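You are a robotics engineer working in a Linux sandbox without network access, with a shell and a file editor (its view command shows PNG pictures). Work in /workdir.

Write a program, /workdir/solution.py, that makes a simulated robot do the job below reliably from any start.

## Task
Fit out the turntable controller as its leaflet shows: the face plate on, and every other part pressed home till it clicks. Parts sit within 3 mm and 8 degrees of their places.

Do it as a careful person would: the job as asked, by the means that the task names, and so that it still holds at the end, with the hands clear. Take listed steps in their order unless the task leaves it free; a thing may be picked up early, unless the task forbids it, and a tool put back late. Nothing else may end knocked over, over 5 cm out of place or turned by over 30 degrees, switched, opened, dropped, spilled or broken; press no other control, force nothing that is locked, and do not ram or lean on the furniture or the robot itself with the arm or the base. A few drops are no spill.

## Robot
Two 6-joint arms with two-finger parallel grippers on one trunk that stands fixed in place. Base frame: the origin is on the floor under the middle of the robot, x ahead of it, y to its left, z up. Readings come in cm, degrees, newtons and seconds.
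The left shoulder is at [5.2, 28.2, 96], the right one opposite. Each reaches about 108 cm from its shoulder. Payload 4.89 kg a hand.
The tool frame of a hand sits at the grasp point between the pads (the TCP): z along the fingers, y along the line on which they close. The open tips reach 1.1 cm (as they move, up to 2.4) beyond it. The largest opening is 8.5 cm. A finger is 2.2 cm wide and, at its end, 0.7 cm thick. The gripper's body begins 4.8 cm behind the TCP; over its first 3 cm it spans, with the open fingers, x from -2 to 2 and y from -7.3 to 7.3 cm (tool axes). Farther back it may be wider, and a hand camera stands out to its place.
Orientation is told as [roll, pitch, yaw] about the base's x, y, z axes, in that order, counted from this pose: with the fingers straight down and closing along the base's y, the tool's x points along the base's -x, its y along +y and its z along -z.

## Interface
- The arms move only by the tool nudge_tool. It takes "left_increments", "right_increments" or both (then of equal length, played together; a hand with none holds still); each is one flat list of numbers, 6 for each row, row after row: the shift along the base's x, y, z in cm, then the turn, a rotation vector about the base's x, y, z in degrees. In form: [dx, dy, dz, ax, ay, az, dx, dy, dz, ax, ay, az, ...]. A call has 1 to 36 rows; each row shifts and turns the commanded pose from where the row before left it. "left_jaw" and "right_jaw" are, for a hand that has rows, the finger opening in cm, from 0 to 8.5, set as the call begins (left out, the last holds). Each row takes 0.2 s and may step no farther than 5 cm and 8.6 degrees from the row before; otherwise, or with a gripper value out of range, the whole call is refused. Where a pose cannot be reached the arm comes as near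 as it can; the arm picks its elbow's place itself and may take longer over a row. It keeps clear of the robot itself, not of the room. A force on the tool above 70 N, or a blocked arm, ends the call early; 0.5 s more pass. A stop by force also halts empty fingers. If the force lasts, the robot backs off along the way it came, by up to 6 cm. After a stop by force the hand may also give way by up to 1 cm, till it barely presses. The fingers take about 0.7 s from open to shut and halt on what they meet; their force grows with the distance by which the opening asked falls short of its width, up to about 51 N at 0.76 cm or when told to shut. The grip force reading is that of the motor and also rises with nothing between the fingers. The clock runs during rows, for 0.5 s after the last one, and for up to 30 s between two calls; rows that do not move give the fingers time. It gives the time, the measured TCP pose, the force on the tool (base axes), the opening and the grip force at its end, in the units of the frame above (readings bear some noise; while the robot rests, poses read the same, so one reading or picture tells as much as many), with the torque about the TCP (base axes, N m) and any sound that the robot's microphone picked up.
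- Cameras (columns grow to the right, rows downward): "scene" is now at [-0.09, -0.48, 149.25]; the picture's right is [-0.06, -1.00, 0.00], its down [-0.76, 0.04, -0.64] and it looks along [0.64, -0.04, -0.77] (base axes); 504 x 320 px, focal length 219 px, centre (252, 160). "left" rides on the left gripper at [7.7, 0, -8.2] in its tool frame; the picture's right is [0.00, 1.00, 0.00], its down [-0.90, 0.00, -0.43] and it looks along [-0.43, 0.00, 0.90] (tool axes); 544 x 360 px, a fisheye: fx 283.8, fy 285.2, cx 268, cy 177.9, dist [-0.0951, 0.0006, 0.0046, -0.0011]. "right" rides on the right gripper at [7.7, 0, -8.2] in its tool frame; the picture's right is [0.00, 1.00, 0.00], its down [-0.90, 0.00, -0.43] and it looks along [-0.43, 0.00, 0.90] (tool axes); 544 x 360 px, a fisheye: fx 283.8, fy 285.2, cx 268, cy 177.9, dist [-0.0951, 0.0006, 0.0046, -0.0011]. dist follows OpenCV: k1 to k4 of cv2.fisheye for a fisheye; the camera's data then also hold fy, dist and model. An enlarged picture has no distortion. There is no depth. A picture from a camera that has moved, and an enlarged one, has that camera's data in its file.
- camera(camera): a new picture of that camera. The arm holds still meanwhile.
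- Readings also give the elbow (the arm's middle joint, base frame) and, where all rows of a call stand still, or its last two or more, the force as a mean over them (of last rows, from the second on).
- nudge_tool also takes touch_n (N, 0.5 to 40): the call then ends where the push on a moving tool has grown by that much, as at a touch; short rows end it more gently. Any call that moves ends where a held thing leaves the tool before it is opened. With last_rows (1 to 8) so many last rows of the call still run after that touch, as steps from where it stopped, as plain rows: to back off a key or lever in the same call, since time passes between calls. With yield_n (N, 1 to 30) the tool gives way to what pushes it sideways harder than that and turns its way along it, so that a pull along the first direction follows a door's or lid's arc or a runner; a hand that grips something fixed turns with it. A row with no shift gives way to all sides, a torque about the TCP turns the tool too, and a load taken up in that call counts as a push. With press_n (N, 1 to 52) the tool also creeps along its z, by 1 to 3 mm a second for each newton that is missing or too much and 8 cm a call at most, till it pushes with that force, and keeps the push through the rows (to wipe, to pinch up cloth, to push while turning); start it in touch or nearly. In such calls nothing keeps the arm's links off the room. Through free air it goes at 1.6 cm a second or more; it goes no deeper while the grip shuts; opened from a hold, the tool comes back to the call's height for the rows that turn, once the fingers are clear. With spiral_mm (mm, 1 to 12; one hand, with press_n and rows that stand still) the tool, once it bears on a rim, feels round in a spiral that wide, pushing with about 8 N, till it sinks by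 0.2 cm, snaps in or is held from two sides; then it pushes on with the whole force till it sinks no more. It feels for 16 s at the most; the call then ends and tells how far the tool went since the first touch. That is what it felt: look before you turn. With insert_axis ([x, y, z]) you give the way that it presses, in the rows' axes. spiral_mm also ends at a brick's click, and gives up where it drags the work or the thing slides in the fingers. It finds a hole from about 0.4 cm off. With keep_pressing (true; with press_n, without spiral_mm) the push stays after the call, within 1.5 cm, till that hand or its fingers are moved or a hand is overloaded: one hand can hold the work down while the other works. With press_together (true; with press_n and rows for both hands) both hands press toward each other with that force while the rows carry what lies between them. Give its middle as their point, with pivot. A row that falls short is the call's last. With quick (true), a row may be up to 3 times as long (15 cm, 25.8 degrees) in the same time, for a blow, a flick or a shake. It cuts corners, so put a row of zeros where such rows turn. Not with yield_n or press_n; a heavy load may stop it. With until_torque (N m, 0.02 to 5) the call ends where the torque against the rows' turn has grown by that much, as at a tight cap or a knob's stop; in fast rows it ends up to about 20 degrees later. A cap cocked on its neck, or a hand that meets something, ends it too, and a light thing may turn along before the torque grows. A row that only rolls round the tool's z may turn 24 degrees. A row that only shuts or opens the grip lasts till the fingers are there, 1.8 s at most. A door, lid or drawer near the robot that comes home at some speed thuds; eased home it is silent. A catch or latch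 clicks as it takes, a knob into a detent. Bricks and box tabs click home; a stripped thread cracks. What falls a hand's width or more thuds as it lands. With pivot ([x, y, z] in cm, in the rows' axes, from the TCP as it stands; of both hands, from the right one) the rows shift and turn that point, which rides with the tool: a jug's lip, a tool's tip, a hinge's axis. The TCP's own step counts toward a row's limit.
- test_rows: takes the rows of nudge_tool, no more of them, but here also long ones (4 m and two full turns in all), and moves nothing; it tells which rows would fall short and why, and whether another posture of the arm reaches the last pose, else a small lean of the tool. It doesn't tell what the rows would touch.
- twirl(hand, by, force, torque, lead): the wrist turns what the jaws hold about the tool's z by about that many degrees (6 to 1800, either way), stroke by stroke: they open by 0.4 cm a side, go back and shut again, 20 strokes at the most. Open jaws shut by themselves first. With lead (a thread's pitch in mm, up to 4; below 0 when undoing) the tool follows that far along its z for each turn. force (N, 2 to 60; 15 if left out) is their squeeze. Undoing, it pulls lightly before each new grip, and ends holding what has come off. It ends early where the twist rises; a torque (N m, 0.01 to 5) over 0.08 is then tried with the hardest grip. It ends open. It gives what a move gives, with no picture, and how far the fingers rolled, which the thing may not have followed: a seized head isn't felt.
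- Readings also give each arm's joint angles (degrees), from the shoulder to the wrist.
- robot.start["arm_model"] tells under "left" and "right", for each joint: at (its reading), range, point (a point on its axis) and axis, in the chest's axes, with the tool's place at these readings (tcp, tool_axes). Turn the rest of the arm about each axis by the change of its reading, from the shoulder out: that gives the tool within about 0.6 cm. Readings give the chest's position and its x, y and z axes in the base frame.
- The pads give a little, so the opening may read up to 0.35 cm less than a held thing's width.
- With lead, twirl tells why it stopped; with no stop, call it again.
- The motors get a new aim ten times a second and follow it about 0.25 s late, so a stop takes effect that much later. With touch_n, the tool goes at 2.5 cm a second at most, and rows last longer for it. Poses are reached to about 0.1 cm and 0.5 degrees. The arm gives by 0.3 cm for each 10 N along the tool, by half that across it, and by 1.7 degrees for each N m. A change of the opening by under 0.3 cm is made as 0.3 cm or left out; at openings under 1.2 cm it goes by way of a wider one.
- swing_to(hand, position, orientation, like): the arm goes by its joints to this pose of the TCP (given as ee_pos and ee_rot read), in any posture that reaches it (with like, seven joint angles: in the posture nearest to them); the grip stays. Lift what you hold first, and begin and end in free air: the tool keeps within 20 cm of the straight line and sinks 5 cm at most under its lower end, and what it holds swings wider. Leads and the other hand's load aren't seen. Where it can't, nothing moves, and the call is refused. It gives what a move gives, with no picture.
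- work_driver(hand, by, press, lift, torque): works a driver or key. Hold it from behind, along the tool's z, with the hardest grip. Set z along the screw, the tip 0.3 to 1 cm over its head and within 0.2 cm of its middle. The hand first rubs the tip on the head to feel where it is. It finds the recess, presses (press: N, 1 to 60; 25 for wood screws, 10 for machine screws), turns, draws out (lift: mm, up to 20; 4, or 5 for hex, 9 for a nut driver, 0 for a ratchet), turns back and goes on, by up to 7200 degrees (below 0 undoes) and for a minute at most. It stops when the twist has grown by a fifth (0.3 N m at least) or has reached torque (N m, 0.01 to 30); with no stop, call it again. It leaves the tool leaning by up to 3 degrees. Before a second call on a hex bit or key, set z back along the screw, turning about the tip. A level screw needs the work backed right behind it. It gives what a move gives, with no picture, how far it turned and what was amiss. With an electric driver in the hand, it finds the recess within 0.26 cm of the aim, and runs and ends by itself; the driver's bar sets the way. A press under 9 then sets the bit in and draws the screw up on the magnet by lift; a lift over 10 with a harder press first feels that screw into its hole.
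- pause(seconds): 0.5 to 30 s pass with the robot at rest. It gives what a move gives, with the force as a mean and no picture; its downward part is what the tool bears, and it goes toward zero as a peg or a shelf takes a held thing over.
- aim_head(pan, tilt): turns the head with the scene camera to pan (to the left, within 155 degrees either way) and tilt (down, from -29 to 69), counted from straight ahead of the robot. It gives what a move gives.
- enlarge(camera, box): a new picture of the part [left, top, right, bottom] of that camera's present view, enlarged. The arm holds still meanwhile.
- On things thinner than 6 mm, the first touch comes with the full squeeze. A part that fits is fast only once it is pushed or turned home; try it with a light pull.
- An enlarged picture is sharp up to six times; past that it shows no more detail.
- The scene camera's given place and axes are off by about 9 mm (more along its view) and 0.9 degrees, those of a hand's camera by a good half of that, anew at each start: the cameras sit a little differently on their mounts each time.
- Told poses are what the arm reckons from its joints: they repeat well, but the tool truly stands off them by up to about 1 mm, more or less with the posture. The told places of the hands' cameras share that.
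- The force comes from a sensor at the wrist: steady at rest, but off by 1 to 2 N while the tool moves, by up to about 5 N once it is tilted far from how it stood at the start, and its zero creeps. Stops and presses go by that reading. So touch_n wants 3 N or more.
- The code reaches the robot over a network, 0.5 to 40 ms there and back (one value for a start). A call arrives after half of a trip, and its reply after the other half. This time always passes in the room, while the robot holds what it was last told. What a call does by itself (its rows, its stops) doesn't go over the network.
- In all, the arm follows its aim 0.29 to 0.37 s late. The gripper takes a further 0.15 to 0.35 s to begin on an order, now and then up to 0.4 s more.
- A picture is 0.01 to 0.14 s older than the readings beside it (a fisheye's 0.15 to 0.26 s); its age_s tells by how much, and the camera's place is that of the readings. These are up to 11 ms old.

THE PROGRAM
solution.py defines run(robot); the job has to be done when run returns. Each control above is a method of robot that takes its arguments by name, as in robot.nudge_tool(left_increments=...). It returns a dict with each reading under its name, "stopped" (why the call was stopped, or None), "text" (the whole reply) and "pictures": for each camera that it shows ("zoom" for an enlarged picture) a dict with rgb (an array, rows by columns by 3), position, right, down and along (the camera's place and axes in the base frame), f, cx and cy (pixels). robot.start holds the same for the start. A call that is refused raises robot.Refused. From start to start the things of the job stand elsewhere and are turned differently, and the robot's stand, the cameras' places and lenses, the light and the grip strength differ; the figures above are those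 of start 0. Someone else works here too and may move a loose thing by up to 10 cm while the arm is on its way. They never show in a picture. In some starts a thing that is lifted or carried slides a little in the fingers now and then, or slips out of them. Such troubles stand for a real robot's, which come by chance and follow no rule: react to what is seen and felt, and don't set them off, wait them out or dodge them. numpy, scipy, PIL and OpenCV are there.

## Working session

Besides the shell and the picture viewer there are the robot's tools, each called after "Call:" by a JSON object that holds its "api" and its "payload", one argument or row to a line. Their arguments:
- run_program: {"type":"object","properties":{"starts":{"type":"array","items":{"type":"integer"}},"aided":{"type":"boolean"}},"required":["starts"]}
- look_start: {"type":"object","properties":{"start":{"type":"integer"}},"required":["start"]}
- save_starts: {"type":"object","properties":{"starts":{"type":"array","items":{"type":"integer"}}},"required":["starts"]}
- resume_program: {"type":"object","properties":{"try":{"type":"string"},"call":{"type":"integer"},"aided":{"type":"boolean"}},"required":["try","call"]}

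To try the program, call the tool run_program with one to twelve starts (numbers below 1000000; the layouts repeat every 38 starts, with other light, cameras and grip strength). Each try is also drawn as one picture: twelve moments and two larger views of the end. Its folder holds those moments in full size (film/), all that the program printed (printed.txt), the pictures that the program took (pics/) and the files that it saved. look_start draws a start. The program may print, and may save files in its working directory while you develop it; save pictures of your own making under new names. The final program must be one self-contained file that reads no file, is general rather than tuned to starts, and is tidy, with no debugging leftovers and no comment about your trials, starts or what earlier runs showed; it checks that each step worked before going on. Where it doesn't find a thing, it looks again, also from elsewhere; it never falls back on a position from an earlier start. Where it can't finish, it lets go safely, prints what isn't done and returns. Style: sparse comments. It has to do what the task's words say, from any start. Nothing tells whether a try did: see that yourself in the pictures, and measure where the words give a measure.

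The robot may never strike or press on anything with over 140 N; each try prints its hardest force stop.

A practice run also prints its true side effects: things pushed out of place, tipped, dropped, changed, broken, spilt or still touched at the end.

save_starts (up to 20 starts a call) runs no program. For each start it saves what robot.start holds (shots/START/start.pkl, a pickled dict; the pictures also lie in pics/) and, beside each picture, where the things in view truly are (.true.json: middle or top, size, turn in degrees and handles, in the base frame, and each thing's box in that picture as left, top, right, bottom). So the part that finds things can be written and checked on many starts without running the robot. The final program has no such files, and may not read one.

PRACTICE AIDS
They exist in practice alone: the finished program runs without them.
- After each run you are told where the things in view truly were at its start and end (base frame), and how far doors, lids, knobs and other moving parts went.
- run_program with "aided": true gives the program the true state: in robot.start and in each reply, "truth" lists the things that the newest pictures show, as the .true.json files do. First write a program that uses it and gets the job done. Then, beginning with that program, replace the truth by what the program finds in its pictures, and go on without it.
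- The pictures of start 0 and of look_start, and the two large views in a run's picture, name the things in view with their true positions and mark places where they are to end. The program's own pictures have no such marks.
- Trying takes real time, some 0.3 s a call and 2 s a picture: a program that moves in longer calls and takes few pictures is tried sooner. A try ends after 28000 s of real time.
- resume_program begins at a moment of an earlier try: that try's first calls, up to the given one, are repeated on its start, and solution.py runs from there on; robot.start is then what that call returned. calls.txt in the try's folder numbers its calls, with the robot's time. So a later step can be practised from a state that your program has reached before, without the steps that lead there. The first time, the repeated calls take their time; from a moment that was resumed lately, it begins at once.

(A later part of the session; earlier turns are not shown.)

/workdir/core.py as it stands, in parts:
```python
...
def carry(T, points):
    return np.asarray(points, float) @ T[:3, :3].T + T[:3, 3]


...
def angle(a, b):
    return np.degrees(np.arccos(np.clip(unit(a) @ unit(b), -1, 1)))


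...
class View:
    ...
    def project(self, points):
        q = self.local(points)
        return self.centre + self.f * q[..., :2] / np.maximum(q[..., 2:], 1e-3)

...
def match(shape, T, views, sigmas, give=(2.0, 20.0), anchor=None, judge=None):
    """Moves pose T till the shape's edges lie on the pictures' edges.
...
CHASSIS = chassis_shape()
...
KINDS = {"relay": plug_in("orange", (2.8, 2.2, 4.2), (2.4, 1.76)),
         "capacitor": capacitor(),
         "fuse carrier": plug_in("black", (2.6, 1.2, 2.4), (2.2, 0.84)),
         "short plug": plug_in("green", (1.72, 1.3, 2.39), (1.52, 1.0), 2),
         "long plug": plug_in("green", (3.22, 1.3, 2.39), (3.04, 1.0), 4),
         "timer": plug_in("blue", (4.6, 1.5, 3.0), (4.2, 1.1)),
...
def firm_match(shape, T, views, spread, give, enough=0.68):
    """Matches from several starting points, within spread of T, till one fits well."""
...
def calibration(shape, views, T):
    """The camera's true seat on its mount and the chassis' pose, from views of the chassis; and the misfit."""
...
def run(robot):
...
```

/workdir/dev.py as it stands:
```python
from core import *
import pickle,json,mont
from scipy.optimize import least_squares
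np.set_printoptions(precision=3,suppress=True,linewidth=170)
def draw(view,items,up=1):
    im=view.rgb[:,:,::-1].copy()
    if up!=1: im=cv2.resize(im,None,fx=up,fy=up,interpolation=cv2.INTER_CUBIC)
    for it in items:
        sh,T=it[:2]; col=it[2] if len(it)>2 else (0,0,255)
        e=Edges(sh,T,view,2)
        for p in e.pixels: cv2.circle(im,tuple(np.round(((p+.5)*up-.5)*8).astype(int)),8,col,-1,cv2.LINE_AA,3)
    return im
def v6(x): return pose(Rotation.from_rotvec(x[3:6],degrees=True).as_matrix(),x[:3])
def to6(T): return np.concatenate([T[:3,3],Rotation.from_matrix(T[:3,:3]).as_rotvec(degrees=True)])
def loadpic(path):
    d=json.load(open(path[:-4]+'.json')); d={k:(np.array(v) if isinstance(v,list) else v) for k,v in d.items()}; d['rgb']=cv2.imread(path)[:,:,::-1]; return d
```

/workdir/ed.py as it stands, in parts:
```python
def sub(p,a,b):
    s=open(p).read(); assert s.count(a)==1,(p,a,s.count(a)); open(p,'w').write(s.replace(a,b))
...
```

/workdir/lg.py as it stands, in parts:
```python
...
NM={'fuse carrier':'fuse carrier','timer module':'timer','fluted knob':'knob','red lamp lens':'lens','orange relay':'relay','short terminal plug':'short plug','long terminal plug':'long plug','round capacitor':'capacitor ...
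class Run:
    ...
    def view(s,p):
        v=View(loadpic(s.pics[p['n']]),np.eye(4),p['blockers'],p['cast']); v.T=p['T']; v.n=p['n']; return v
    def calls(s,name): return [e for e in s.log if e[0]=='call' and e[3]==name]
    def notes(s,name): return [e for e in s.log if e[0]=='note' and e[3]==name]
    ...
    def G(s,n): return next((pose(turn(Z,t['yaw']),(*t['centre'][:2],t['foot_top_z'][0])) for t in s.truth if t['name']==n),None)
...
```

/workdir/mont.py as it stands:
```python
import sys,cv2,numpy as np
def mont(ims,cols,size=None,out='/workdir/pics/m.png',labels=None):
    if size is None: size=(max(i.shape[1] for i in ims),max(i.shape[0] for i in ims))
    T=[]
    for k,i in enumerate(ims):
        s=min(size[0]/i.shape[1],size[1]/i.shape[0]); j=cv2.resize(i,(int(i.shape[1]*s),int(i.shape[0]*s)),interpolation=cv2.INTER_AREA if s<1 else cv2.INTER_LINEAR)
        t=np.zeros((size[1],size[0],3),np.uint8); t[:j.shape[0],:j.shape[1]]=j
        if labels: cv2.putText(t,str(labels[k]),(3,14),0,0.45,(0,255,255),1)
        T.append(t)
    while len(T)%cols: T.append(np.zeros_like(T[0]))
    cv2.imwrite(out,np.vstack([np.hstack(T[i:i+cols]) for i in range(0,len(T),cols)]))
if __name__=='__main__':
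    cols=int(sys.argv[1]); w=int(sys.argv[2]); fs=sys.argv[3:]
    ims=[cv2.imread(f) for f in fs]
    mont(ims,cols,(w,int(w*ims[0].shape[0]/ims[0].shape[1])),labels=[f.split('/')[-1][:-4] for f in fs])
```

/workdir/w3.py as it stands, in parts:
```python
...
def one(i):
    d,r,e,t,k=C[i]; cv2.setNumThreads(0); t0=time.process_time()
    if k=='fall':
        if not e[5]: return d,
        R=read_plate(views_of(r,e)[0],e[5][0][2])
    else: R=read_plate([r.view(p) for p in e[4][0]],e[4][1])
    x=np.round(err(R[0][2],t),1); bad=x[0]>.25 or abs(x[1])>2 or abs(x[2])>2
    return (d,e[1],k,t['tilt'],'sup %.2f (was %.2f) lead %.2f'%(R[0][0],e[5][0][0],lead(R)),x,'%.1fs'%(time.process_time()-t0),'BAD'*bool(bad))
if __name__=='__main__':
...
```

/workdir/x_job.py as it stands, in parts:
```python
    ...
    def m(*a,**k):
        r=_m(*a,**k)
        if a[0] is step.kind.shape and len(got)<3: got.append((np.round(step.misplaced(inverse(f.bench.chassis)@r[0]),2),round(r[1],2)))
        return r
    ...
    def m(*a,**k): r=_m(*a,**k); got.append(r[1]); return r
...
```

```bash
cd /workdir && python3 tr.py runs/027_start1522 0 40 | cut -c1-170 | head -50; python3 tr.py runs/027_start1522 112 124 | cut -c1-250; grep -n "^def calibration" -A45 src/*.py | cut -d- -f3- | head -70
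```

```text
1 3 r9  [ 44.61 -52.3  113.98] [  0.  -0. -15.] F [-0. -0.  0.] w 8.5
2 6 l12  [ 44.57  52.4  113.97] [-0.  0. 15.] F [ 0.  0. -0.] w 8.5
4 10 r18 jaw=8.5 [ 65.99  -0.6  107.41] [ 0.  8. 30.] F [ 1. -1. -0.] w 8.5
5   match assembly [-0.13 -0.09  1.16 -0.41 -0.75 -0.06] 0.42
5   match assembly [-0.13 -0.1   1.24 -0.36 -0.27 -0.05] 0.81
7 13 r6 jaw=8.5 [66.46  0.32 96.65] [ 0.  8. 30.] F [1. 0. 1.] w 8.5
10 19 r25 jaw=8.5 [71.52 -1.02 95.24] [  -0.  -24. -180.] F [-0. -0.  1.] w 8.5
13 22 r12 jaw=8.5 [67.82 -7.14 95.26] [  0. -24. 120.] F [1. 1. 2.] w 8.5
16 30 r36 jaw=8.5 [64.17  6.05 95.26] [  0. -24. -90.] F [-0.  0. -0.] w 8.5
19 33 r13 jaw=8.5 [58.09  2.66 95.27] [ -0. -24. -30.] F [-0.  0. -0.] w 8.5
20   match assembly [-0.06  0.11  0.02 -0.56 -0.35  0.02] 0.87
20   match assembly [ 0.16  0.49 -1.6  -2.15 -0.69  1.5 ] 0.20
20   match assembly [ 0.33  0.98 -2.49 -0.82  0.3  -0.23] 0.33
20   match assembly [ 0.71 -0.62 -3.21  1.36 -1.12  2.07] 0.22
20   match assembly [ 1.05 -0.56 -2.63  1.95  2.56 -0.52] 0.32
20 calib [-0.01 -0.    0.    0.    0.44  0.11] inf
22 38 r8 jaw=8.5 [ 61.38   6.69 106.24] [  0.  -8. -60.] F [-0.  0. -0.] w 8.5
23   match assembly [-0.22  0.31  0.77 -1.21  1.03 -0.13] 0.38
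23   match assembly [-0.21  0.35  0.91 -0.04  0.41  0.  ] 0.82
25 41 r7 jaw=8.5 [65.22 -1.06 96.31] [  0.   8. -60.] F [1. 0. 0.] w 8.5
28 46 r20 jaw=8.5 [60.42 -5.19 94.94] [ -0. -24.  60.] F [ 2. -1.  0.] w 8.5
31 50 r17 jaw=8.5 [70.24 -2.5  94.89] [  0. -24. 150.] F [ 0. -0.  1.] w 8.5
34 56 r27 jaw=8.5 [56.85  1.1  94.92] [  0. -24.   0.] F [-0. -0. -2.] w 8.5
37 59 r13 jaw=8.5 [60.4   7.31 94.87] [  0. -24. -60.] F [-0.  0. -1.] w 8.5
38   match assembly [ 0.28 -0.24  0.33 -0.23  0.28  0.13] 0.81
38   match assembly [ 1.81  1.1  -3.64 -1.59  2.55  0.94] 0.32
38   match assembly [ 0.61  0.36 -0.56 -0.25 -0.23 -0.12] 0.32
38   match assembly [-0.62 -1.38 -0.4  -0.52  0.14 -0.17] 0.85
38   match assembly [ 0.01  0.24 -0.43 -0.24  0.25 -0.15] 0.83
38 calib [0.05 0.69 1.62 0.   0.42 0.21] 0.010
40 64 r8 jaw=8.5 [ 47.29  11.51 107.35] [  0.   8. -60.] F [1. 0. 1.] w 8.5
112 167 r6 press_n=17 spiral_mm=4 [62.88  8.31 82.88] [ 0. -4. 45.] F [ 4. -5.  8.] w 2.81 the right tool went since the firs
113 170 r9 press_n=3 [62.88  8.29 82.88] [ 0. -4. 45.] F [ 5. -2.  4.] w 2.81
114 171 r4  [62.73  8.4  83.8 ] [ 0. -4. 45.] F [ 1.  0. -1.] w 2.81
115 173 r5 touch_n=5 [63.06  8.57 83.91] [-0. -0. 44.] F [ 1.  0. -0.] w 2.81
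116   match assembly [-0.04  0.03  0.06 -0.27 -0.02 -0.02] 0.82
116 116 fits_at True
115 116 line_up 
117 175 r6 press_n=8 [63.11  8.57 82.94] [-0. -0. 44.] F [-1. -2.  8.] w 2.81
118 177 r6 press_n=17 [63.11  8.57 82.9 ] [-0. -0. 44.] F [-4. -3. 17.] w 2.81
119 194 r6 press_n=17 spiral_mm=4 [62.65  8.17 82.88] [-0. -6. 45.] F [12.  9.  7.] w 2.81 the right tool went since the firs
120 196 r9 press_n=3 [62.4   8.04 82.89] [-0. -5. 45.] F [8. 9. 2.] w 2.81
121 198 r4  [62.2   7.77 83.68] [-0. -4. 45.] F [ 0.  0. -1.] w 2.81
122 200 r7 touch_n=5 [63.08  8.49 83.95] [-0. -0. 45.] F [-0. -0. -1.] w 2.81
101 122 insert None
123 201 r1  [63.09  8.5  84.55] [-0. -0. 45.] F [ 1. -0. -1.] w 2.81
src/i_find.py:207:def calibration(shape, views, T):
    """The camera's true seat on its mount and the chassis' pose, from views of the chassis; and the misfit."""
    marks = np.array([(x, y, z) for x in (-8, 8) for y in (-6, 6) for z in (PCB, SHOULDER)])
    fits = [(view, *firm_match(shape, T, [view], 0.8, (1.5, (0.8, 0.8, 2)))) for view in views]
    fits = [(view, match(shape, U, [view], (0.05, 0.03))[0]) for view, U, support in fits if support > 0.55]
    seen = [(view, view.project(carry(U, marks))) for view, U in fits]

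    def six(x):
        return pose(Rotation.from_rotvec(x[3:], degrees=True).as_matrix(), x[:3])

    def misfit(x):
        errors = [x[:3] / 5, x[3:5] / 0.15, x[5:6] / 5, x[6:] / 0.6]
        for view, pixels in seen:
            view.T = view.told @ six(x[6:])
            errors.append((view.project(carry(T @ six(x[:6]), marks)) - pixels).ravel() / view.scale(T[:3, 3]) / 0.05)
        return np.concatenate(errors)

    best = least_squares(misfit, np.zeros(12), loss="soft_l1")
    return six(best.x[6:]), T @ six(best.x[:6]), 0.05 * best.fun[12:].std() if len(seen) > 2 else np.inf


CHASSIS_GIVE = (1, 1, 0.3), (0.4, 0.4, 4)


def changes(before, after):
    """How a view differs from an earlier one from the same station: 1 where it may be by a shadow, else 2."""
    marks = [(x, y, RIM) for x in (-10, 10) for y in (-7, 7)]
    H = cv2.getPerspectiveTransform(*(np.float32(v.project(carry(v.chassis, marks))) for v in (before, after)))
    old = cv2.warpPerspective(before.soft, H, tuple(after.size.tolist()), borderMode=cv2.BORDER_REPLICATE)
    old, new = old * np.median((after.soft + 4) / (old + 4), axis=(0, 1)), after.soft
    nearest = np.clip(new, cv2.erode(old, None), cv2.dilate(old, None))
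    changed = np.abs(np.log((new + 12) / (nearest + 12))).max(2) > 0.13
    shadow = ((new < old) & (new > 0.35 * old)).all(2) & (np.linalg.norm(tint(new) - tint(old), axis=2) < 0.2)
    news = np.uint8(changed) + (changed & ~shadow)
    size = 2 * int(0.2 * after.scale(after.chassis[:3, 3])) + 1
    news = cv2.morphologyEx(news, cv2.MORPH_OPEN, np.ones((3, 3), np.uint8))
    return cv2.morphologyEx(news, cv2.MORPH_CLOSE, np.ones((size, size), np.uint8))


def fallen_at(colour, views, chassis):
    """The place on or beside the chassis at which the views agree on something new of this colour, or None."""
    grid = np.mgrid[-15:15.1:0.3, -12:12.1:0.3, 0.7:6.8:0.55].reshape(3, -1).T
    over = (np.abs(grid[:, :2]) < (11, 7.7)).all(1)
    grid = carry(chassis, grid[np.where(over, grid[:, 2] > PCB + 0.4, grid[:, 2] < 2)])
    votes = np.zeros(len(grid))
    for view in views:
```

```bash
cd /workdir && python3 - <<'E'
from lg import *
import subprocess
r=Run('runs/027_start1522'); ks=[k for k in sorted(r.pics) if k<=38]+[105,108]
print(ks); subprocess.run(['python3','mont.py','5','280']+[r.pics[k] for k in ks])
E
```

```text
[5, 8, 11, 14, 17, 20, 23, 26, 29, 32, 35, 38, 105, 108]
```

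View /workdir/pics/m.png

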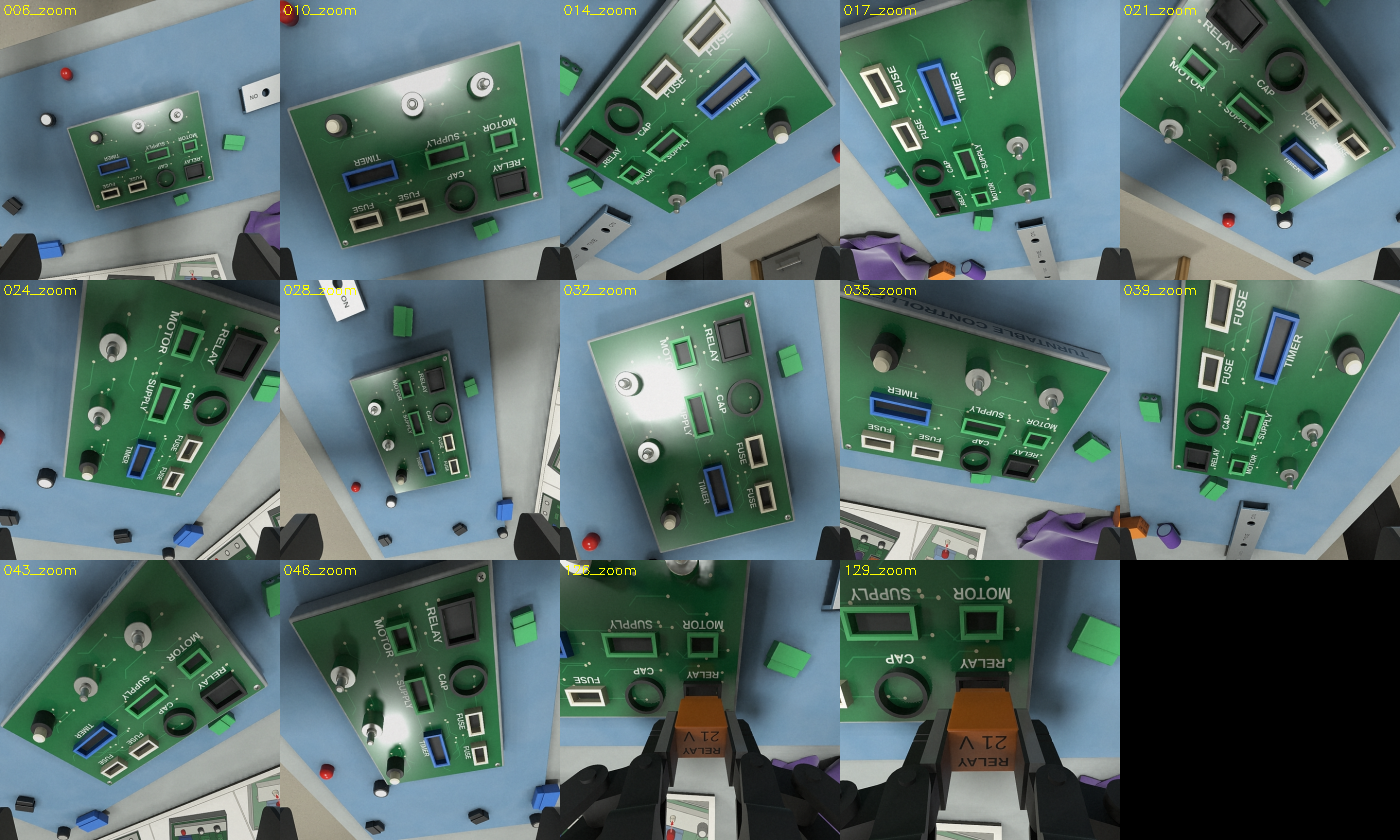

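```bash
cd /workdir && grep -n "^def firm_match" -A28 src/*.py | cut -d- -f3- | cut -c1-150; grep -n "^def find_chassis" -A32 src/i_find.py | cut -d- -f2- | cut -c1-150; grep -n "^def match" -A36 src/*.py | cut -d- -f3- | cut -c1-150; cat x_log.py | head -60
```

```text
src/i_find.py:9:def firm_match(shape, T, views, spread, give, enough=0.68):
    """Matches from several starting points, within spread of T, till one fits well."""
    sigmas = [s for s in (0.8, 0.5, 0.3) if s <= spread] + [0.16, 0.09, 0.05, 0.03]
    best = T, 0.0
    for way in (0 * X, X, -X, Y, -Y, X + Y, X - Y, Y - X, -X - Y):
        trial = match(shape, shifted(T, 0.6 * spread * way), views, sigmas, give, T)
        best = max(best, trial, key=lambda fit: fit[1])
        if best[1] > enough:
            break
    return best


def board_in_scene(picture, level):
    """How far off its size the work board seems, and its rough pose; the camera's cast is not known."""
    view, best = View(picture), (np.inf, None)
    scale = view.f / 110
    for view.cast in np.mgrid[-0.2:0.21:0.1, -0.2:0.21:0.1].reshape(2, -1).T:
        green = colour_mask(view, "green", scale)
        greens = [c for c in blobs(green, scale, 2.0) if 90 < footprint(view.on_level(c, level))[1].prod() < 500]
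        for outline in blobs(colour_mask(view, "board", scale) | green, scale, 1.5):
            if any(cv2.pointPolygonTest(outline, tuple(c.mean(0)), False) > 0 for c in greens):
                T, size = footprint(view.on_level(outline, level))
                misfit = np.linalg.norm(size - BOARD_SIZE[:2]) + 5 * np.linalg.norm(view.cast)
                best = min(best, (misfit, T), key=lambda fit: fit[0])
    return best


def facing_away(T):
    return T if T[:2, 1] @ T[:2, 3] > 0 else T @ pose(turn(Z, 180))
62:def find_chassis(shape, views, board):
    """The chassis' pose from its green circuit board, in the view that shows most of that."""
    level, found = board[2, 3], []
    for view in views:
        scale = view.scale(view.on_level(view.centre, level))
        for outline in blobs(colour_mask(view, "green", scale), scale, 1.0):
            T, size = footprint(view.on_level(outline, level + PCB))
            if size.prod() > 120 and (np.abs(carry(inverse(board), T[:3, 3])[:2]) < (36, 20)).all():
                found.append((np.linalg.norm(size - (20.4, 13.8)), shifted(T, -PCB * Z), size, view))
    best = None, 0.45
    for _, T, size, view in sorted(found, key=lambda entry: entry[0])[:3]:
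        for yaw in (0, 180):
            guess = T @ pose(turn(Z, yaw)) @ pose(p=(0, min(size[1] - 13.8, 0) / 2, 0))
            best = max(best, firm_match(shape, guess, [view], 0.8, (1.5, (0.7, 0.7, 8)), 0.6), key=lambda fit: fit[1])
        if best[1] > 0.6:
            break
    return best[0]


def find_leaflet(views, board):
    """The leaflet stands behind the board: a bright, printed panel that leans back."""
    edge, out = PANEL.rows[::4, :3], np.cross(PANEL.rows[::4, 3:6], Z)
    out *= np.sign(((edge - (0, 14.85, 0)) * out).sum(1))[:, None]
    low = edge[:, 1] < 20
    rings = carry(LYING_BACK, np.stack([edge[low] + d * out[low] for d in (-0.6, 0.6, -4.5, 2.2)]))
    maps = []
    for view in views:
        scale = view.scale(view.on_level(view.centre, board[2, 3]))
        light = np.log(cv2.GaussianBlur(view.soft.min(2), (0, 0), 0.25 * scale) + 8)
        busy = np.abs(cv2.Laplacian(np.log(view.soft.mean(2) + 8), -1, ksize=3)) > 0.12
        busy = np.minimum(4 * cv2.blur(np.float32(busy), (int(2 * scale) + 1,) * 2), 1)
        blue = cv2.dilate(colour_mask(view, "board", scale), np.ones((5, 5), np.uint8))
        maps.append(np.dstack([light, busy, blue, view.unblocked()]).astype(np.float32))
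src/c_view.py:106:def match(shape, T, views, sigmas, give=(2.0, 20.0), anchor=None, judge=None):
    """Moves pose T till the shape's edges lie on the pictures' edges.

    sigmas: the search widths in cm, round by round. give: how far the pose may stray from the
    anchor, in cm and degrees (one value each, or one for each of the base's axes).
    Returns the pose and the share of its edges that the pictures bear out.
    """
    anchor = T if anchor is None else anchor
    stiffness = 1 / np.concatenate([np.broadcast_to(give[0], 3), np.radians(np.broadcast_to(give[1], 3))]) ** 2
    support = []
    for sigma in sigmas:
        widths = [max(sigma * v.scale(T[:3, 3]), 0.9) for v in views]
        found = [(Edges(shape, T, v, 2.5 * w + 1, judge), w) for v, w in zip(views, widths)]
        for _ in range(3):
            stray = np.concatenate([anchor[:3, 3] - T[:3, 3], np.radians(turn_between(T, anchor))])
            H, g, support = np.diag(stiffness), stiffness * stray, []
            for edges, width in found:
                if not len(edges.rows):
                    continue
                view, world = edges.view, carry(T, edges.points)
                gap, sure, best = edges.pull(view.project(world), width)
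                q = view.local(world)
                slope = np.column_stack([edges.normal, -(edges.normal * q[:, :2]).sum(1) / q[:, 2]])
                slope = (slope * view.f / q[:, 2:]) @ view.T[:3, :3].T
                J = np.hstack([slope, np.cross(world - T[:3, 3], slope)])
                w = sure / (2 * width) ** 2
                H, g = H + (J.T * w) @ J, g + J.T @ (w * gap)
                support.append(best)
            d = np.linalg.solve(H, g)
            T = pose(cv2.Rodrigues(d[3:])[0] @ T[:3, :3], T[:3, 3] + d[:3])
    return T, float(np.concatenate(support).mean()) if support else 0.0

import pickle,time,traceback
LOG=[]; NPIC=[0]; SEEN={}
class Spy:
    def __init__(s,r): s._r=r; s.start=r.start; s.Refused=r.Refused; s.n=0; s.t=0; s.last=r.start; s.truth=[]
    def __getattr__(s,k):
        f=getattr(s._r,k)
        def call(**a):
            r=f(**a); s.n+=1; s.t=r.get('t',s.t); s.last=r; s.truth=r.get('truth',s.truth) or s.truth
            for t in r.get('truth',[]): SEEN[(t['name'],round(t['centre'][0]/1.5),round(t['centre'][1]/1.5))]=t
            if k=='nudge_tool':
                h='left' if 'left_increments' in a else 'right'
                extra=[l for l in r['text'].split('\n') if not l.startswith(('left_','right_','chest','head','t:','left joints','right joints'))]+[q for q in r if 'sound' in q]
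                LOG.append(('move',s.n,s.t,h,len(a[h+'_increments'])//6,{q:v for q,v in a.items() if 'incr' not in q},r[h+'_ee_pos'],r[h+'_ee_rot'],r[h+'_wrist_force'],r[h+'_opening'],r['stopped'],extra))
            if k=='enlarge': LOG.append(('note',s.n,s.t,'truth',[t for t in r.get('truth',[]) if 'cloth' not in t['name']]))
            if k=='test_rows' and 'short' in r['text']: LOG.append(('note',s.n,s.t,'short',r['text'][:200]))
            return r
        return call
SPY=[None]
def note(*a): LOG.append(('note',SPY[0].n,SPY[0].t,*a))
def pack(v): return dict(n=v.n,T=v.T.copy(),told=v.told,f=v.f,centre=v.centre,cast=v.cast,blockers=list(v.blockers))
_vi=View.__init__
def _init(s,*a,**k): _vi(s,*a,**k); s.n=SPY[0].n
View.__init__=_init
def plain(x):
    if isinstance(x,View): return pack(x)
    if isinstance(x,(list,tuple)): return [plain(y) for y in x]
    if isinstance(x,Kind): return next(n for n in KINDS if KINDS[n] is x)
    if isinstance(x,Shape): return next((n for n in KINDS if KINDS[n].shape is x),'assembly')
    if isinstance(x,Part): return dict(name=x.name,colour=x.colour,point=x.point,T=x.T)
    if isinstance(x,Hand): return x.side
    if isinstance(x,Step): return x.name
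    if isinstance(x,np.ndarray): return x.copy()
    if isinstance(x,(int,float,str,bool,type(None),np.floating,np.bool_)): return x
    return str(type(x))
def watch(owner,name):
    f=owner[name] if isinstance(owner,dict) else getattr(owner,name)
    def g(*a,**k):
        before=plain(a); n=SPY[0].n; t0=time.process_time()
        try: r=f(*a,**k)
        except BaseException as e: LOG.append(('call',SPY[0].n,SPY[0].t,name,before,repr(e),n,0)); raise
        LOG.append(('call',SPY[0].n,SPY[0].t,name,before,plain(r),n,time.process_time()-t0)); return r
    owner.__setitem__(name,g) if isinstance(owner,dict) else setattr(owner,name,g)
for _n in('read_part','read_plate','calibration','find_leaflet','find_chassis','sightings','board_in_scene'): watch(globals(),_n)
watch(Bench,'inspect')
def logged(f):
    def run(robot):
        SPY[0]=Spy(robot)
        try: f(SPY[0])
        except Exception: traceback.print_exc()
        finally: pickle.dump((LOG,list(SEEN.values())),open('log.pkl','wb')); print('calls',SPY[0].n,'t',SPY[0].t,'cpu',round(time.process_time()))
    return run
```

```bash
cd /workdir && cat > y2.py <<'E'
from lg import *
import time,multiprocessing as mp
def views_of(r,e):
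    vs=[]
    for p in e[4][1]:
        v=r.view(p); vs.append(v)
    return vs
def job(d):
    r=Run(d); out=[]
    for e in r.calls('calibration'):
        if len([x for x in r.notes('check') if x[1]<e[1] and x[7]]): continue
        vs=views_of(r,e); T=e[4][2]; t0=time.time()
        sup=[firm_match(CHASSIS,T,[v],0.8,(1.5,(0.8,0.8,2)))[1] for v in vs]
        t0=time.time(); c,U,m=calibration(CHASSIS,vs,T); G=r.G('controller chassis')
        out.append(f"{d[5:]:15} {e[1]:3} ok {sum(s>.55 for s in sup)}/{len(vs)} was {to6(e[5][0]).round(2)} {e[5][2]:.3f} now {(to6(c)-to6(e[5][0])).round(2)} {m:.3f} {time.time()-t0:.0f}s")
    return out
if __name__=='__main__':
    ds=sorted(glob.glob('runs/02[7]_*'))+sorted(glob.glob('runs/02[05]_*')) if len(sys.argv)<2 else sys.argv[1:]
    with mp.Pool(os.cpu_count()) as P:
        for o in P.imap(job,ds): print('\n'.join(o),flush=True)
E
nproc; OMP_NUM_THREADS=1 python3 y2.py | cut -c1-75
```

```text
2
027_start1520    20 ok 5/5 was [-0.02 -0.49  0.49  0.08 -0.19  0.44] 0.013 
027_start1521    20 ok 5/5 was [-0.2   0.26  0.07  0.06 -0.06  0.35] 0.015 
027_start1521    70 ok 5/5 was [ 0.09 -0.19 -0.43  0.36  1.28 -0.01] 0.017 
027_start1522    20 ok 1/5 was [-0.01 -0.    0.    0.    0.44  0.11] inf no
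027_start1522    38 ok 3/5 was [0.05 0.69 1.62 0.   0.42 0.21] 0.010 now [0
027_start1523    20 ok 5/5 was [-0.07 -0.    0.33 -0.38  0.29 -0.22] 0.014 
027_start1524    20 ok 5/5 was [ 0.35 -0.17  0.06  0.09  0.12 -0.  ] 0.018 
027_start1525    20 ok 5/5 was [-0.14 -0.38 -0.8   0.06 -0.41 -0.05] 0.022 
027_start1526    20 ok 5/5 was [-0.16 -0.2  -0.84  0.13  0.42 -0.28] 0.031 
027_start1527    20 ok 5/5 was [-0.29  0.24  0.43  0.38  0.17  0.17] 0.010 
027_start1527    70 ok 5/5 was [ 0.37  0.05 -0.33  0.33 -0.11 -0.03] 0.015 
027_start1528    23 ok 5/5 was [-0.27 -0.15 -0.07 -0.24  0.03  0.17] 0.015 
027_start1528    73 ok 5/5 was [ 0.3   0.09  0.23 -0.26  0.38 -0.08] 0.011 
027_start1529    20 ok 2/5 was [ 0.3   0.37  0.46 -0.51  0.36  0.14] inf no
027_start1529    38 ok 4/5 was [ 0.27  0.32  0.55 -0.59  0.31  0.18] 0.012 
027_start1530    20 ok 5/5 was [-0.   -0.18 -0.32  0.24 -0.19  0.13] 0.015 
027_start1557    20 ok 5/5 was [ 0.54 -0.25  0.78  0.28 -0.09  0.07] 0.014 
020_start10      18 ok 4/4 was [-0.27 -0.42 -0.69  0.01 -0.25 -0.13] 0.010 
020_start20      18 ok 4/4 was [-0.3   0.31 -0.25 -0.21 -0.41 -0.71] 0.025 
020_start21      24 ok 4/4 was [ 0.46 -0.33  0.36 -0.01  0.68  0.15] 0.015 
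020_start26      18 ok 4/4 was [-0.18 -0.32 -0.07  0.16  0.09  0.1 ] 0.021 
020_start26     110 ok 4/4 was [-0.22  0.18 -1.44 -0.34  0.24 -0.33] 0.026 
020_start27      17 ok 4/4 was [-0.13  0.11 -0.75 -0.43 -0.04  0.18] 0.032 
020_start28      19 ok 4/4 was [-0.01  0.15  0.09 -0.24  0.04 -0.15] 0.016 
020_start29      18 ok 4/4 was [ 0.36  0.19  0.13 -0.03  0.3  -0.36] 0.014 
020_start30      18 ok 4/4 was [-0.02  0.08 -0.71 -0.09 -0.24  0.03] 0.011 
020_start33      18 ok 4/4 was [0.37 0.35 0.45 0.39 0.29 0.04] 0.017 now [0
020_start36      18 ok 4/4 was [0.12 0.42 0.02 0.09 0.08 0.05] 0.014 now [0
020_start7       18 ok 4/4 was [ 0.05 -0.05 -0.35 -0.14 -0.14  0.16] 0.011 
020_start7       66 ok 4/4 was [ 0.47 -0.03  0.21 -0.17 -0.13  0.04] 0.014 
020_start8       19 ok 4/4 was [ 0.29  0.02  0.22  0.3  -0.16  0.11] 0.020 
020_start8       66 ok 4/4 was [-0.22 -0.08  1.26  0.17 -0.35 -0.36] 0.013 
025_start18      20 ok 5/5 was [-0.06 -0.11  0.43 -0.23  0.38 -0.29] 0.017 
025_start22      20 ok 5/5 was [-0.19  0.33 -0.31 -0.38 -0.05 -0.18] 0.023 
025_start25      20 ok 5/5 was [-0.09 -0.35 -0.21 -0.   -0.13  0.13] 0.019 
025_start32      21 ok 5/5 was [ 0.1  -0.65 -0.02 -0.22  0.52  0.05] 0.018 
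025_start32     138 ok 5/5 was [ 0.52 -0.17  0.53  0.34 -0.48 -0.11] 0.014 
025_start34      21 ok 5/5 was [-0.37  0.24  0.46 -0.41 -0.09 -0.29] 0.016 
025_start37      20 ok 5/5 was [-0.42  0.35 -0.83 -0.31  0.88 -0.47] 0.030 
```

```bash
cd /workdir && python3 - <<'E'
from ed import *
sub('src/i_find.py','''    fits = [(view, *firm_match(shape, T, [view], 0.8, (1.5, (0.8, 0.8, 2)))) for view in views]
    fits = [(view, match(shape, U, [view], (0.05, 0.03))[0]) for view, U, support in fits if support > 0.55]
    seen = [(view, view.project(carry(U, marks))) for view, U in fits]
''','''    seen = []
    for view in views:
        fits = (firm_match(shape, T, [view], spread, (2.5, (0.8, 0.8, 2))) for spread in (0.8, 2.2, 4))
        U = next((U for U, support in fits if support > 0.55), None)
        if U is not None:
            seen.append((view, view.project(carry(match(shape, U, [view], (0.05, 0.03))[0], marks))))
''')
E
python3 build.py; OMP_NUM_THREADS=1 python3 y2.py runs/027_start1522 runs/027_start1529 runs/027_start1526 runs/027_start1557 runs/020_start26 | cut -c1-150
```

```text
027_start1522    20 ok 1/5 was [-0.01 -0.    0.    0.    0.44  0.11] inf now [-0.01  0.65  1.58 -0.13  0.16 -0.17] 0.011 5s
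027_start1522    38 ok 3/5 was [0.05 0.69 1.62 0.   0.42 0.21] 0.010 now [-0.   -0.02 -0.02 -0.08  0.   -0.03] 0.014 4s
027_start1529    20 ok 2/5 was [ 0.3   0.37  0.46 -0.51  0.36  0.14] inf now [-0.   -0.01  0.1  -0.01 -0.1   0.09] 0.016 3s
027_start1529    38 ok 4/5 was [ 0.27  0.32  0.55 -0.59  0.31  0.18] 0.012 now [-0.01  0.01 -0.01  0.    0.    0.03] 0.012 1s
027_start1526    20 ok 5/5 was [-0.16 -0.2  -0.84  0.13  0.42 -0.28] 0.031 now [ 0. -0. -0. -0. -0.  0.] 0.031 1s
027_start1557    20 ok 5/5 was [ 0.54 -0.25  0.78  0.28 -0.09  0.07] 0.014 now [-0.  0. -0.  0.  0. -0.] 0.014 0s
020_start26      18 ok 4/4 was [-0.18 -0.32 -0.07  0.16  0.09  0.1 ] 0.021 now [-0.   -0.   -0.   -0.01  0.   -0.  ] 0.021 0s
020_start26     110 ok 4/4 was [-0.22  0.18 -1.44 -0.34  0.24 -0.33] 0.026 now [ 0. -0. -0. -0. -0.  0.] 0.026 0s
```

```bash
cd /workdir && cat > y3.py <<'E'
# true offset of the held part from its socket at the last line-up picture, against what the program believed
from lg import *
def report(d,only=False):
    r=Run(d); tr={e[1]:e[4] for e in r.notes('truth')}; ch=None
    moves=[e for e in r.log if e[0]=='move']
    for e in r.calls('line_up'):
        if e[5] is None or isinstance(e[5],str): continue
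        ld=[x for x in r.notes('load') if x[1]<=e[1]][-1]; n=ld[1]; name=ld[4]; T=ld[7]@ld[6]
        ts=tr.get(n,[]); c=next((t for t in ts if t['name']=='controller chassis'),None)
        mid=carry(T,KINDS[name].middle); ps=[t for t in ts if NM.get(t['name'])==name]
        if not c or not ps: continue
        t=min(ps,key=lambda t:np.linalg.norm(t['centre']-mid))
        R=ld[7][:3,:3]
        nxt=[m for m in moves if m[1]>e[1]][:4]; sp=any('spiral_mm' in m[5] for m in nxt)
        if only and not sp: continue
        print(d[5:],n,name,'part err (tool axes)',((mid-t['centre'])@R).round(2),'tilt true %s est %.1f'%(t['tilt'],angle(T[:3,2],Z)),'slid',(to6(ld[6])-to6(ld[5])).round(1)[[0,2,4]],'sup %.2f'%ld[9],'SPIRAL' if sp else '')
if __name__=='__main__':
    for d in sys.argv[1:]: report(d,len(sys.argv)>2)
E
python3 y3.py runs/027_start1522; python3 y3.py runs/027_start15* | cut -c1-170
```

```text
027_start1522 108 relay part err (tool axes) [-0.09 -0.07  0.06] tilt true 1 est 1.1 slid [-0.  -0.1 -0.1] sup 0.55 SPIRAL
027_start1522 116 relay part err (tool axes) [-0.12 -0.02  0.09] tilt true 0 est 0.2 slid [-0.  -0.   0.2] sup 0.64 SPIRAL
027_start1522 164 relay part err (tool axes) [-0.17  0.02  0.03] tilt true 2 est 0.1 slid [-0.1 -0.   0.4] sup 0.70 
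027_start1522 228 capacitor part err (tool axes) [ 0.01 -0.05 -0.1 ] tilt true 1 est 0.1 slid [0. 0. 0.] sup 0.80 
027_start1522 309 fuse carrier part err (tool axes) [-0.1   0.01  0.05] tilt true 1 est 0.3 slid [-0.   0.  -0.4] sup 0.54 
027_start1522 411 fuse carrier part err (tool axes) [-0.2   0.02  0.16] tilt true 3 est 0.7 slid [-0.   0.   0.4] sup 0.56 
027_start1522 491 short plug part err (tool axes) [-0.12 -0.05  0.19] tilt true 3 est 0.8 slid [ 0. -0. -0.] sup 0.55 
027_start1522 550 long plug part err (tool axes) [-0.01  0.06 -0.1 ] tilt true 1 est 0.8 slid [ 0.  -0.   0.1] sup 0.63 SPIRAL
027_start1522 557 long plug part err (tool axes) [ 0.09  0.01 -0.24] tilt true 0 est 0.4 slid [ 0.1 -0.1 -0.3] sup 0.60 SPIRAL
027_start1522 606 long plug part err (tool axes) [ 0.06  0.04 -0.08] tilt true 0 est 0.5 slid [ 0.  -0.   0.3] sup 0.63 
027_start1522 686 timer part err (tool axes) [ 0.05  0.04 -0.12] tilt true 1 est 0.5 slid [ 0.  -0.  -0.3] sup 0.63 
027_start1522 726 face plate part err (tool axes) [ 0.04 -0.01 -0.05] tilt true 0 est 0.2 slid [-0. -0. -0.] sup 0.68 
027_start1522 759 knob part err (tool axes) [-0.05  0.01 -0.08] tilt true 1 est 0.7 slid [-0. -0.  0.] sup 0.87 
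027_start1522 793 knob part err (tool axes) [-0.03  0.05 -0.01] tilt true 1 est 0.1 slid [ 0. -0.  0.] sup 0.90 
027_start1522 831 lens part err (tool axes) [-0.15 -0.05  0.02] tilt true 1 est 0.2 slid [-0.   0.   0.1] sup 0.64 
027_start1520 91 relay part err (tool axes) [-0.23  0.05  0.37] tilt true 2 est 0.9 slid [-0.   0.   0.3] sup 0.71 SPIRAL
027_start1520 212 fuse carrier part err (tool axes) [-0.04  0.13  0.27] tilt true 1 est 1.8 slid [   0.1    0.  -358.2] sup 0.58 SPIRAL
027_start1520 554 knob part err (tool axes) [ 0.02 -0.11  0.14] tilt true 1 est 0.8 slid [-0. -0.  0.] sup 0.87 SPIRAL
027_start1521 175 capacitor part err (tool axes) [ 0.08 -0.02 -0.08] tilt true 1 est 0.9 slid [  -0.     0.  -356.6] sup 0.81 SPIRAL
027_start1522 108 relay part err (tool axes) [-0.09 -0.07  0.06] tilt true 1 est 1.1 slid [-0.  -0.1 -0.1] sup 0.55 SPIRAL
027_start1522 116 relay part err (tool axes) [-0.12 -0.02  0.09] tilt true 0 est 0.2 slid [-0.  -0.   0.2] sup 0.64 SPIRAL
027_start1522 550 long plug part err (tool axes) [-0.01  0.06 -0.1 ] tilt true 1 est 0.8 slid [ 0.  -0.   0.1] sup 0.63 SPIRAL
027_start1522 557 long plug part err (tool axes) [ 0.09  0.01 -0.24] tilt true 0 est 0.4 slid [ 0.1 -0.1 -0.3] sup 0.60 SPIRAL
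027_start1524 171 capacitor part err (tool axes) [-0.   -0.06 -0.21] tilt true 1 est 0.3 slid [-0.  -0.   0.2] sup 0.80 SPIRAL
027_start1526 224 fuse carrier part err (tool axes) [0.01 0.06 0.09] tilt true 1 est 0.5 slid [-0.  -0.  -0.2] sup 0.61 SPIRAL
027_start1527 130 relay part err (tool axes) [-0.01  0.06  0.29] tilt true 2 est 0.5 slid [-0.  0. -0.] sup 0.73 SPIRAL
027_start1529 189 capacitor part err (tool axes) [ 0.09  0.02 -0.01] tilt true 0 est 0.2 slid [ 0.  -0.   0.1] sup 0.79 SPIRAL
027_start1530 551 knob part err (tool axes) [-0.11  0.08  0.02] tilt true 1 est 0.2 slid [ 0. -0.  0.] sup 0.76 SPIRAL
027_start1557 149 relay part err (tool axes) [-0.06  0.01  0.1 ] tilt true 2 est 1.0 slid [ 0.  -0.  -0.7] sup 0.64 SPIRAL
```

```bash
cd /workdir && cat > y4.py <<'E'
from lg import *
for d in sys.argv[2:]:
    r=Run(d); moves=[e for e in r.log if e[0]=='move']
    for e in r.calls('line_up'):
        if e[5] is None or isinstance(e[5],str): continue
        name=e[4][2]; seq=[]
        for m in (m for m in moves if m[1]>e[1]):
            if 'press_n' not in m[5]: break
            seq.append(m)
        if name=='face plate' or not seq: continue
        sp=[m for m in seq if 'spiral_mm' in m[5]]
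        if not sp and name!=sys.argv[1]: continue
        print(d[9:],name[:8],' '.join(f"{'S' if 'spiral_mm' in m[5] else ''}{m[5]['press_n']}:{m[6][2]-e[5][2,3]:.2f}{'!' if any('snap' in l for l in m[11]) else ''}" for m in seq),'|',[str(m[10])[-95:] for m in sp], [np.round(np.subtract(m[6][:2],seq[0][6][:2]),2) for m in sp])
E
python3 y4.py relay runs/027_start15* | cut -c1-260
```

```text
start1520 relay 8:0.36 17:0.31 S17:0.19 27:-0.17! 3:-0.17 | ['None'] [array([-0.15,  0.04])]
start1520 fuse car 8:0.36 17:0.29 S17:0.21 27:0.07 38:-0.18! 3:-0.16 | [' it sank and bears again, or is held from two sides; the commanded pose is now the measured one'] [array([-0.05, -0.12])]
start1520 knob 8:1.06 17:1.06 S17:-0.00! 3:-0.00 | [' it sank and bears again, or is held from two sides; the commanded pose is now the measured one'] [array([-0.11, -0.09])]
start1521 relay 8:0.36 17:0.26 27:-0.15! 3:-0.15 | [] []
start1521 capacito 8:0.73 17:0.71 S17:0.42 27:0.05! 3:0.05 | [' it sank and bears again, or is held from two sides; the commanded pose is now the measured one'] [array([-0.2 , -0.04])]
start1522 relay 8:0.50 17:0.44 S17:0.43 3:0.43 | ['None'] [array([-0.19, -0.25])]
start1522 relay 8:0.50 17:0.46 S17:0.44 3:0.45 | ['None'] [array([-0.46, -0.4 ])]
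start1522 relay 8:0.47 17:0.38 27:0.25 38:-0.13! 3:-0.13 | [] []
start1522 long plu 8:0.62 17:0.55 S17:0.57 3:0.57 | ['None'] [array([-0.2 , -0.02])]
start1522 long plu 8:0.72 17:0.64 S17:0.52 3:0.52 | ['None'] [array([-0.21, -0.03])]
start1523 relay 8:0.43 17:0.30 27:-0.12! 3:-0.12 | [] []
start1524 relay 8:0.40 17:0.29 27:0.10 38:-0.19! 3:-0.18 | [] []
start1524 capacito 8:0.81 17:0.77 S17:0.47 27:0.08! 3:0.08 | [' it sank and bears again, or is held from two sides; the commanded pose is now the measured one'] [array([-0.2 , -0.02])]
start1525 relay 8:0.48 17:0.36 27:-0.07! 3:-0.09 | [] []
start1526 relay 8:0.32 17:0.14 27:-0.19! 3:-0.19 | [] []
start1526 fuse car 8:0.54 17:0.47 S17:0.49 27:0.32 38:-0.10! 3:-0.09 | [' it sank and bears again, or is held from two sides; the commanded pose is now the measured one'] [array([-0.02, -0.06])]
start1527 relay 8:0.47 17:0.40 S17:0.25 27:0.24 38:-0.10! 3:-0.10 | ['None'] [array([-0.3 , -0.24])]
start1528 relay 8:0.51 17:0.42 27:0.29 38:-0.10! 3:-0.10 | [] []
start1529 relay 8:0.41 17:0.31 27:-0.12! 3:-0.12 | [] []
start1529 capacito 8:0.77 17:0.74 S17:0.45 27:0.12! 3:0.12 | [' it sank and bears again, or is held from two sides; the commanded pose is now the measured one'] [array([-0.25, -0.22])]
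start1530 relay 8:0.48 17:0.37 27:0.17 38:-0.14! 3:-0.13 | [] []
start1530 knob 8:1.17 17:1.17 S17:0.15 27:0.04! 3:0.03 | [' it sank and bears again, or is held from two sides; the commanded pose is now the measured one'] [array([ 0.17, -0.02])]
start1557 relay 8:0.43 17:0.36 S17:0.20 27:0.19 38:-0.05 52:-0.25! 3:-0.24 | ['None'] [array([-0.27, -0.07])]
```

```bash
cd /workdir && python3 y4.py none runs/01[78]_* runs/02[0245]_* 2>&1 | grep -v "capacito\|knob\|lens" | sed -e "s/; the commanded pose is now the measured one//" -e "s/ it sank and bears again, or is held from two sides/sank/" -e "s/array//" | cut -c1-150; python3 - <<'E'
from lg import *
r=Run('runs/027_start1522')
for e in r.log:
    if e[0]=='move' and 'spiral_mm' in e[5]: print(e[1],e[11])
E
```

```text
Traceback (most recent call last):
  File "/workdir/y4.py", line 3, in <module>
    r=Run(d); moves=[e for e in r.log if e[0]=='move']
  File "/workdir/lg.py", line 6, in __init__
    s.d=d if os.path.exists(d) else sorted(glob.glob(f'runs/*_start{d}'))[-1]; s.log,s.truth=pickle.load(open(s.d+'/log.pkl','rb'))
                                                                                                         ~~~~^^^^^^^^^^^^^^^^^^^^^
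FileNotFoundError: [Errno 2] No such file or directory: 'runs/017_start0/log.pkl'
112 ['the right tool went since the first touch: [-0.2, -0.25, -0.01]']
119 ['the right tool went since the first touch: [-0.48, -0.39, -0.01]']
553 ['the right tool went since the first touch: [-0.2, -0.03, 0.04]']
561 ['the right tool went since the first touch: [-0.2, -0.03, -0.1]']
```

```bash
cd /workdir && python3 y4.py none $(ls runs/01[89]_*/log.pkl runs/02[0245]_*/log.pkl | xargs -n1 dirname) 2>&1 | grep -v "capacito\|knob\|lens" | sed -e "s/; the commanded pose is now the measured one//" -e "s/ it sank and bears again, or is held from two sides/sank/" -e "s/array//" | cut -c1-140; cat x_off.py; ls runs | grep "^018"
```

```text
start0 fuse car 8:0.50 17:0.49 S17:0.12 27:-0.28! 3:-0.27 | ['None'] [([0.11, 0.43])]
start3 fuse car 8:0.77 17:0.77 S17:0.72 3:0.73 | ['None'] [([-0.05, -0.18])]
start34 long plu 8:0.65 17:0.64 S17:0.41 27:0.28 38:0.00! 3:0.01 | ['sank'] [([-0.09, -0.08])]
start5 timer 8:0.84 17:0.83 S17:0.13! 3:0.13 | ['sank'] [([-0.11, -0.03])]
start0 fuse car 8:0.36 17:0.28 S17:0.18 27:0.07 38:-0.17 52:-0.28! 3:-0.28 | ['sank'] [([-0.37,  0.17])]
start0 fuse car 8:0.28 17:0.20 S17:0.15 27:-0.31! 3:-0.31 | ['sank'] [([0.05, 0.06])]
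start0 short pl 8:-0.45 17:-0.51 S17:-0.42 3:-0.42 | ['None'] [([-0.21, -0.16])]
start0 short pl 8:-0.24 17:-0.25 S17:-0.59 27:-0.64 38:-0.69 52:-0.85 3:-0.84 | ['sank'] [([-0.21, -0.01])]
start11 long plu 8:0.64 17:0.57 S17:0.55 27:0.38 38:0.01! 3:0.01 | ['sank'] [([-0.16,  0.01])]
start12 relay 8:0.45 17:0.37 S17:0.26 27:-0.04! 3:-0.08 | ['sank'] [([-0.06, -0.16])]
start15 timer 8:0.62 17:0.60 S17:0.05 27:-0.00 38:-0.19 52:-0.38! 3:-0.37 | ['sank'] [([-0.26, -0.36])]
start17 short pl 8:0.42 17:0.41 S17:0.33 27:0.31 38:0.29 52:-0.09 3:-0.09 | ['sank'] [([-0.05,  0.12])]
start9 fuse car 8:0.43 17:0.36 S17:0.37 3:0.37 | ['None'] [([-0.18,  0.07])]
start9 fuse car 8:0.48 17:0.47 S17:0.14 27:0.05 38:-0.23! 3:-0.22 | ['sank'] [([-0.26, -0.18])]
start10 long plu 8:0.74 17:0.73 S17:0.48 27:0.12! 3:0.12 | ['sank'] [([-0.14,  0.08])]
start21 fuse car 8:0.55 17:0.47 S17:0.36 27:0.29 38:0.02! 3:0.02 | ['sank'] [([-0.38,  0.04])]
start21 fuse car 8:0.71 17:0.71 S17:0.52 27:0.39 38:0.04! 3:0.05 | ['sank'] [([0.05, 0.04])]
start27 fuse car 8:0.48 17:0.41 S17:0.38 27:0.23 38:-0.15! 3:-0.14 | ['sank'] [([0.14, 0.15])]
start27 fuse car 8:0.45 17:0.39 S17:0.37 27:0.23 38:-0.20! 3:-0.19 | ['sank'] [([0.06, 0.08])]
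start30 fuse car 8:0.46 17:0.41 S17:0.40 3:0.40 | ['None'] [([-0.19, -0.04])]
start30 timer 8:0.68 17:0.67 S17:0.50 27:0.05! 3:0.05 | ['sank'] [([-0.02,  0.02])]
start33 long plu 8:0.65 17:0.59 S17:0.62 3:0.62 | ['None'] [([-0.18,  0.13])]
start33 timer 8:0.62 17:0.54 S17:0.43 27:0.10! 3:0.10 | ['sank'] [([ 0.11, -0.06])]
start7 long plu 8:0.73 17:0.72 S17:0.28 27:0.20 38:0.03 52:-0.16! 3:-0.16 | ['sank'] [([-0.41, -0.17])]
start0 relay 8:0.49 17:0.42 S17:0.42 27:0.25 38:-0.12! 3:-0.12 | ['sank'] [([-0.18, -0.03])]
start2 fuse car 8:0.44 17:0.37 S17:0.37 27:0.20 38:-0.14! 3:-0.14 | ['sank'] [([-0.18,  0.  ])]
start18 relay 8:0.46 17:0.38 S17:0.35 3:0.35 | ['None'] [([-0.2 , -0.29])]
start22 timer 8:0.59 17:0.57 S17:0.33 27:-0.02! 3:-0.02 | ['sank'] [([-0.1 , -0.06])]
start25 relay 8:0.38 17:0.31 S17:0.19 27:-0.13! 3:-0.15 | ['sank'] [([-0.13,  0.03])]
start25 long plu 8:0.63 17:0.56 S17:0.44 27:0.33 38:0.07! 3:0.07 | ['sank'] [([-0.18,  0.11])]
start32 fuse car 8:0.49 17:0.43 S17:0.38 27:0.26 38:-0.10! 3:-0.10 | ['sank'] [([-0.14, -0.12])]
start37 relay 8:0.42 17:0.35 S17:0.16 27:0.15 38:-0.16! 3:-0.15 | ['None'] [([-0.33, -0.12])]
start37 fuse car 8:0.52 17:0.45 S17:0.33 27:0.22 38:-0.01! 3:-0.01 | ['None'] [([-0.1 ,  0.08])]
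start37 timer 8:0.63 17:0.62 S17:0.21 27:0.20 38:-0.08! 3:-0.09 | ['sank'] [([-0.43,  0.13])]
start22 fuse car 8:0.49 17:0.41 S17:0.40 3:0.40 | ['None'] [([-0.15, -0.13])]
start32 fuse car 8:0.53 17:0.45 S17:0.44 3:0.44 | ['None'] [([-0.03, -0.17])]
start32 fuse car 8:0.51 17:0.44 S17:0.39 27:0.23 38:-0.08! 3:-0.08 | ['sank'] [([-0.06, -0.17])]
start32 timer 8:0.56 17:0.48 S17:0.36 27:-0.03! 3:-0.03 | ['sank'] [([-0.12, -0.02])]
# test harness: a wrong aim of up to 0.4 cm at the first insertion of each step
_lu=Fitter.line_up; _rng2=np.random.default_rng()
def line_up(f,hand,step):
    g=_lu(f,hand,step)
    if g is not None and not getattr(step,'off',0):
        step.off=1; d=_rng2.uniform(.15,.45)*(turn(Z,_rng2.uniform(0,360))@X); note('OFF',step.name,d)
        hand.slide(shifted(hand.T,d),rest=2); g=shifted(g,d)
    return g
Fitter.line_up=line_up
018_start0
018_start1
018_start16
018_start2
018_start3
018_start32
018_start34
018_start4
018_start5
018_start8
```

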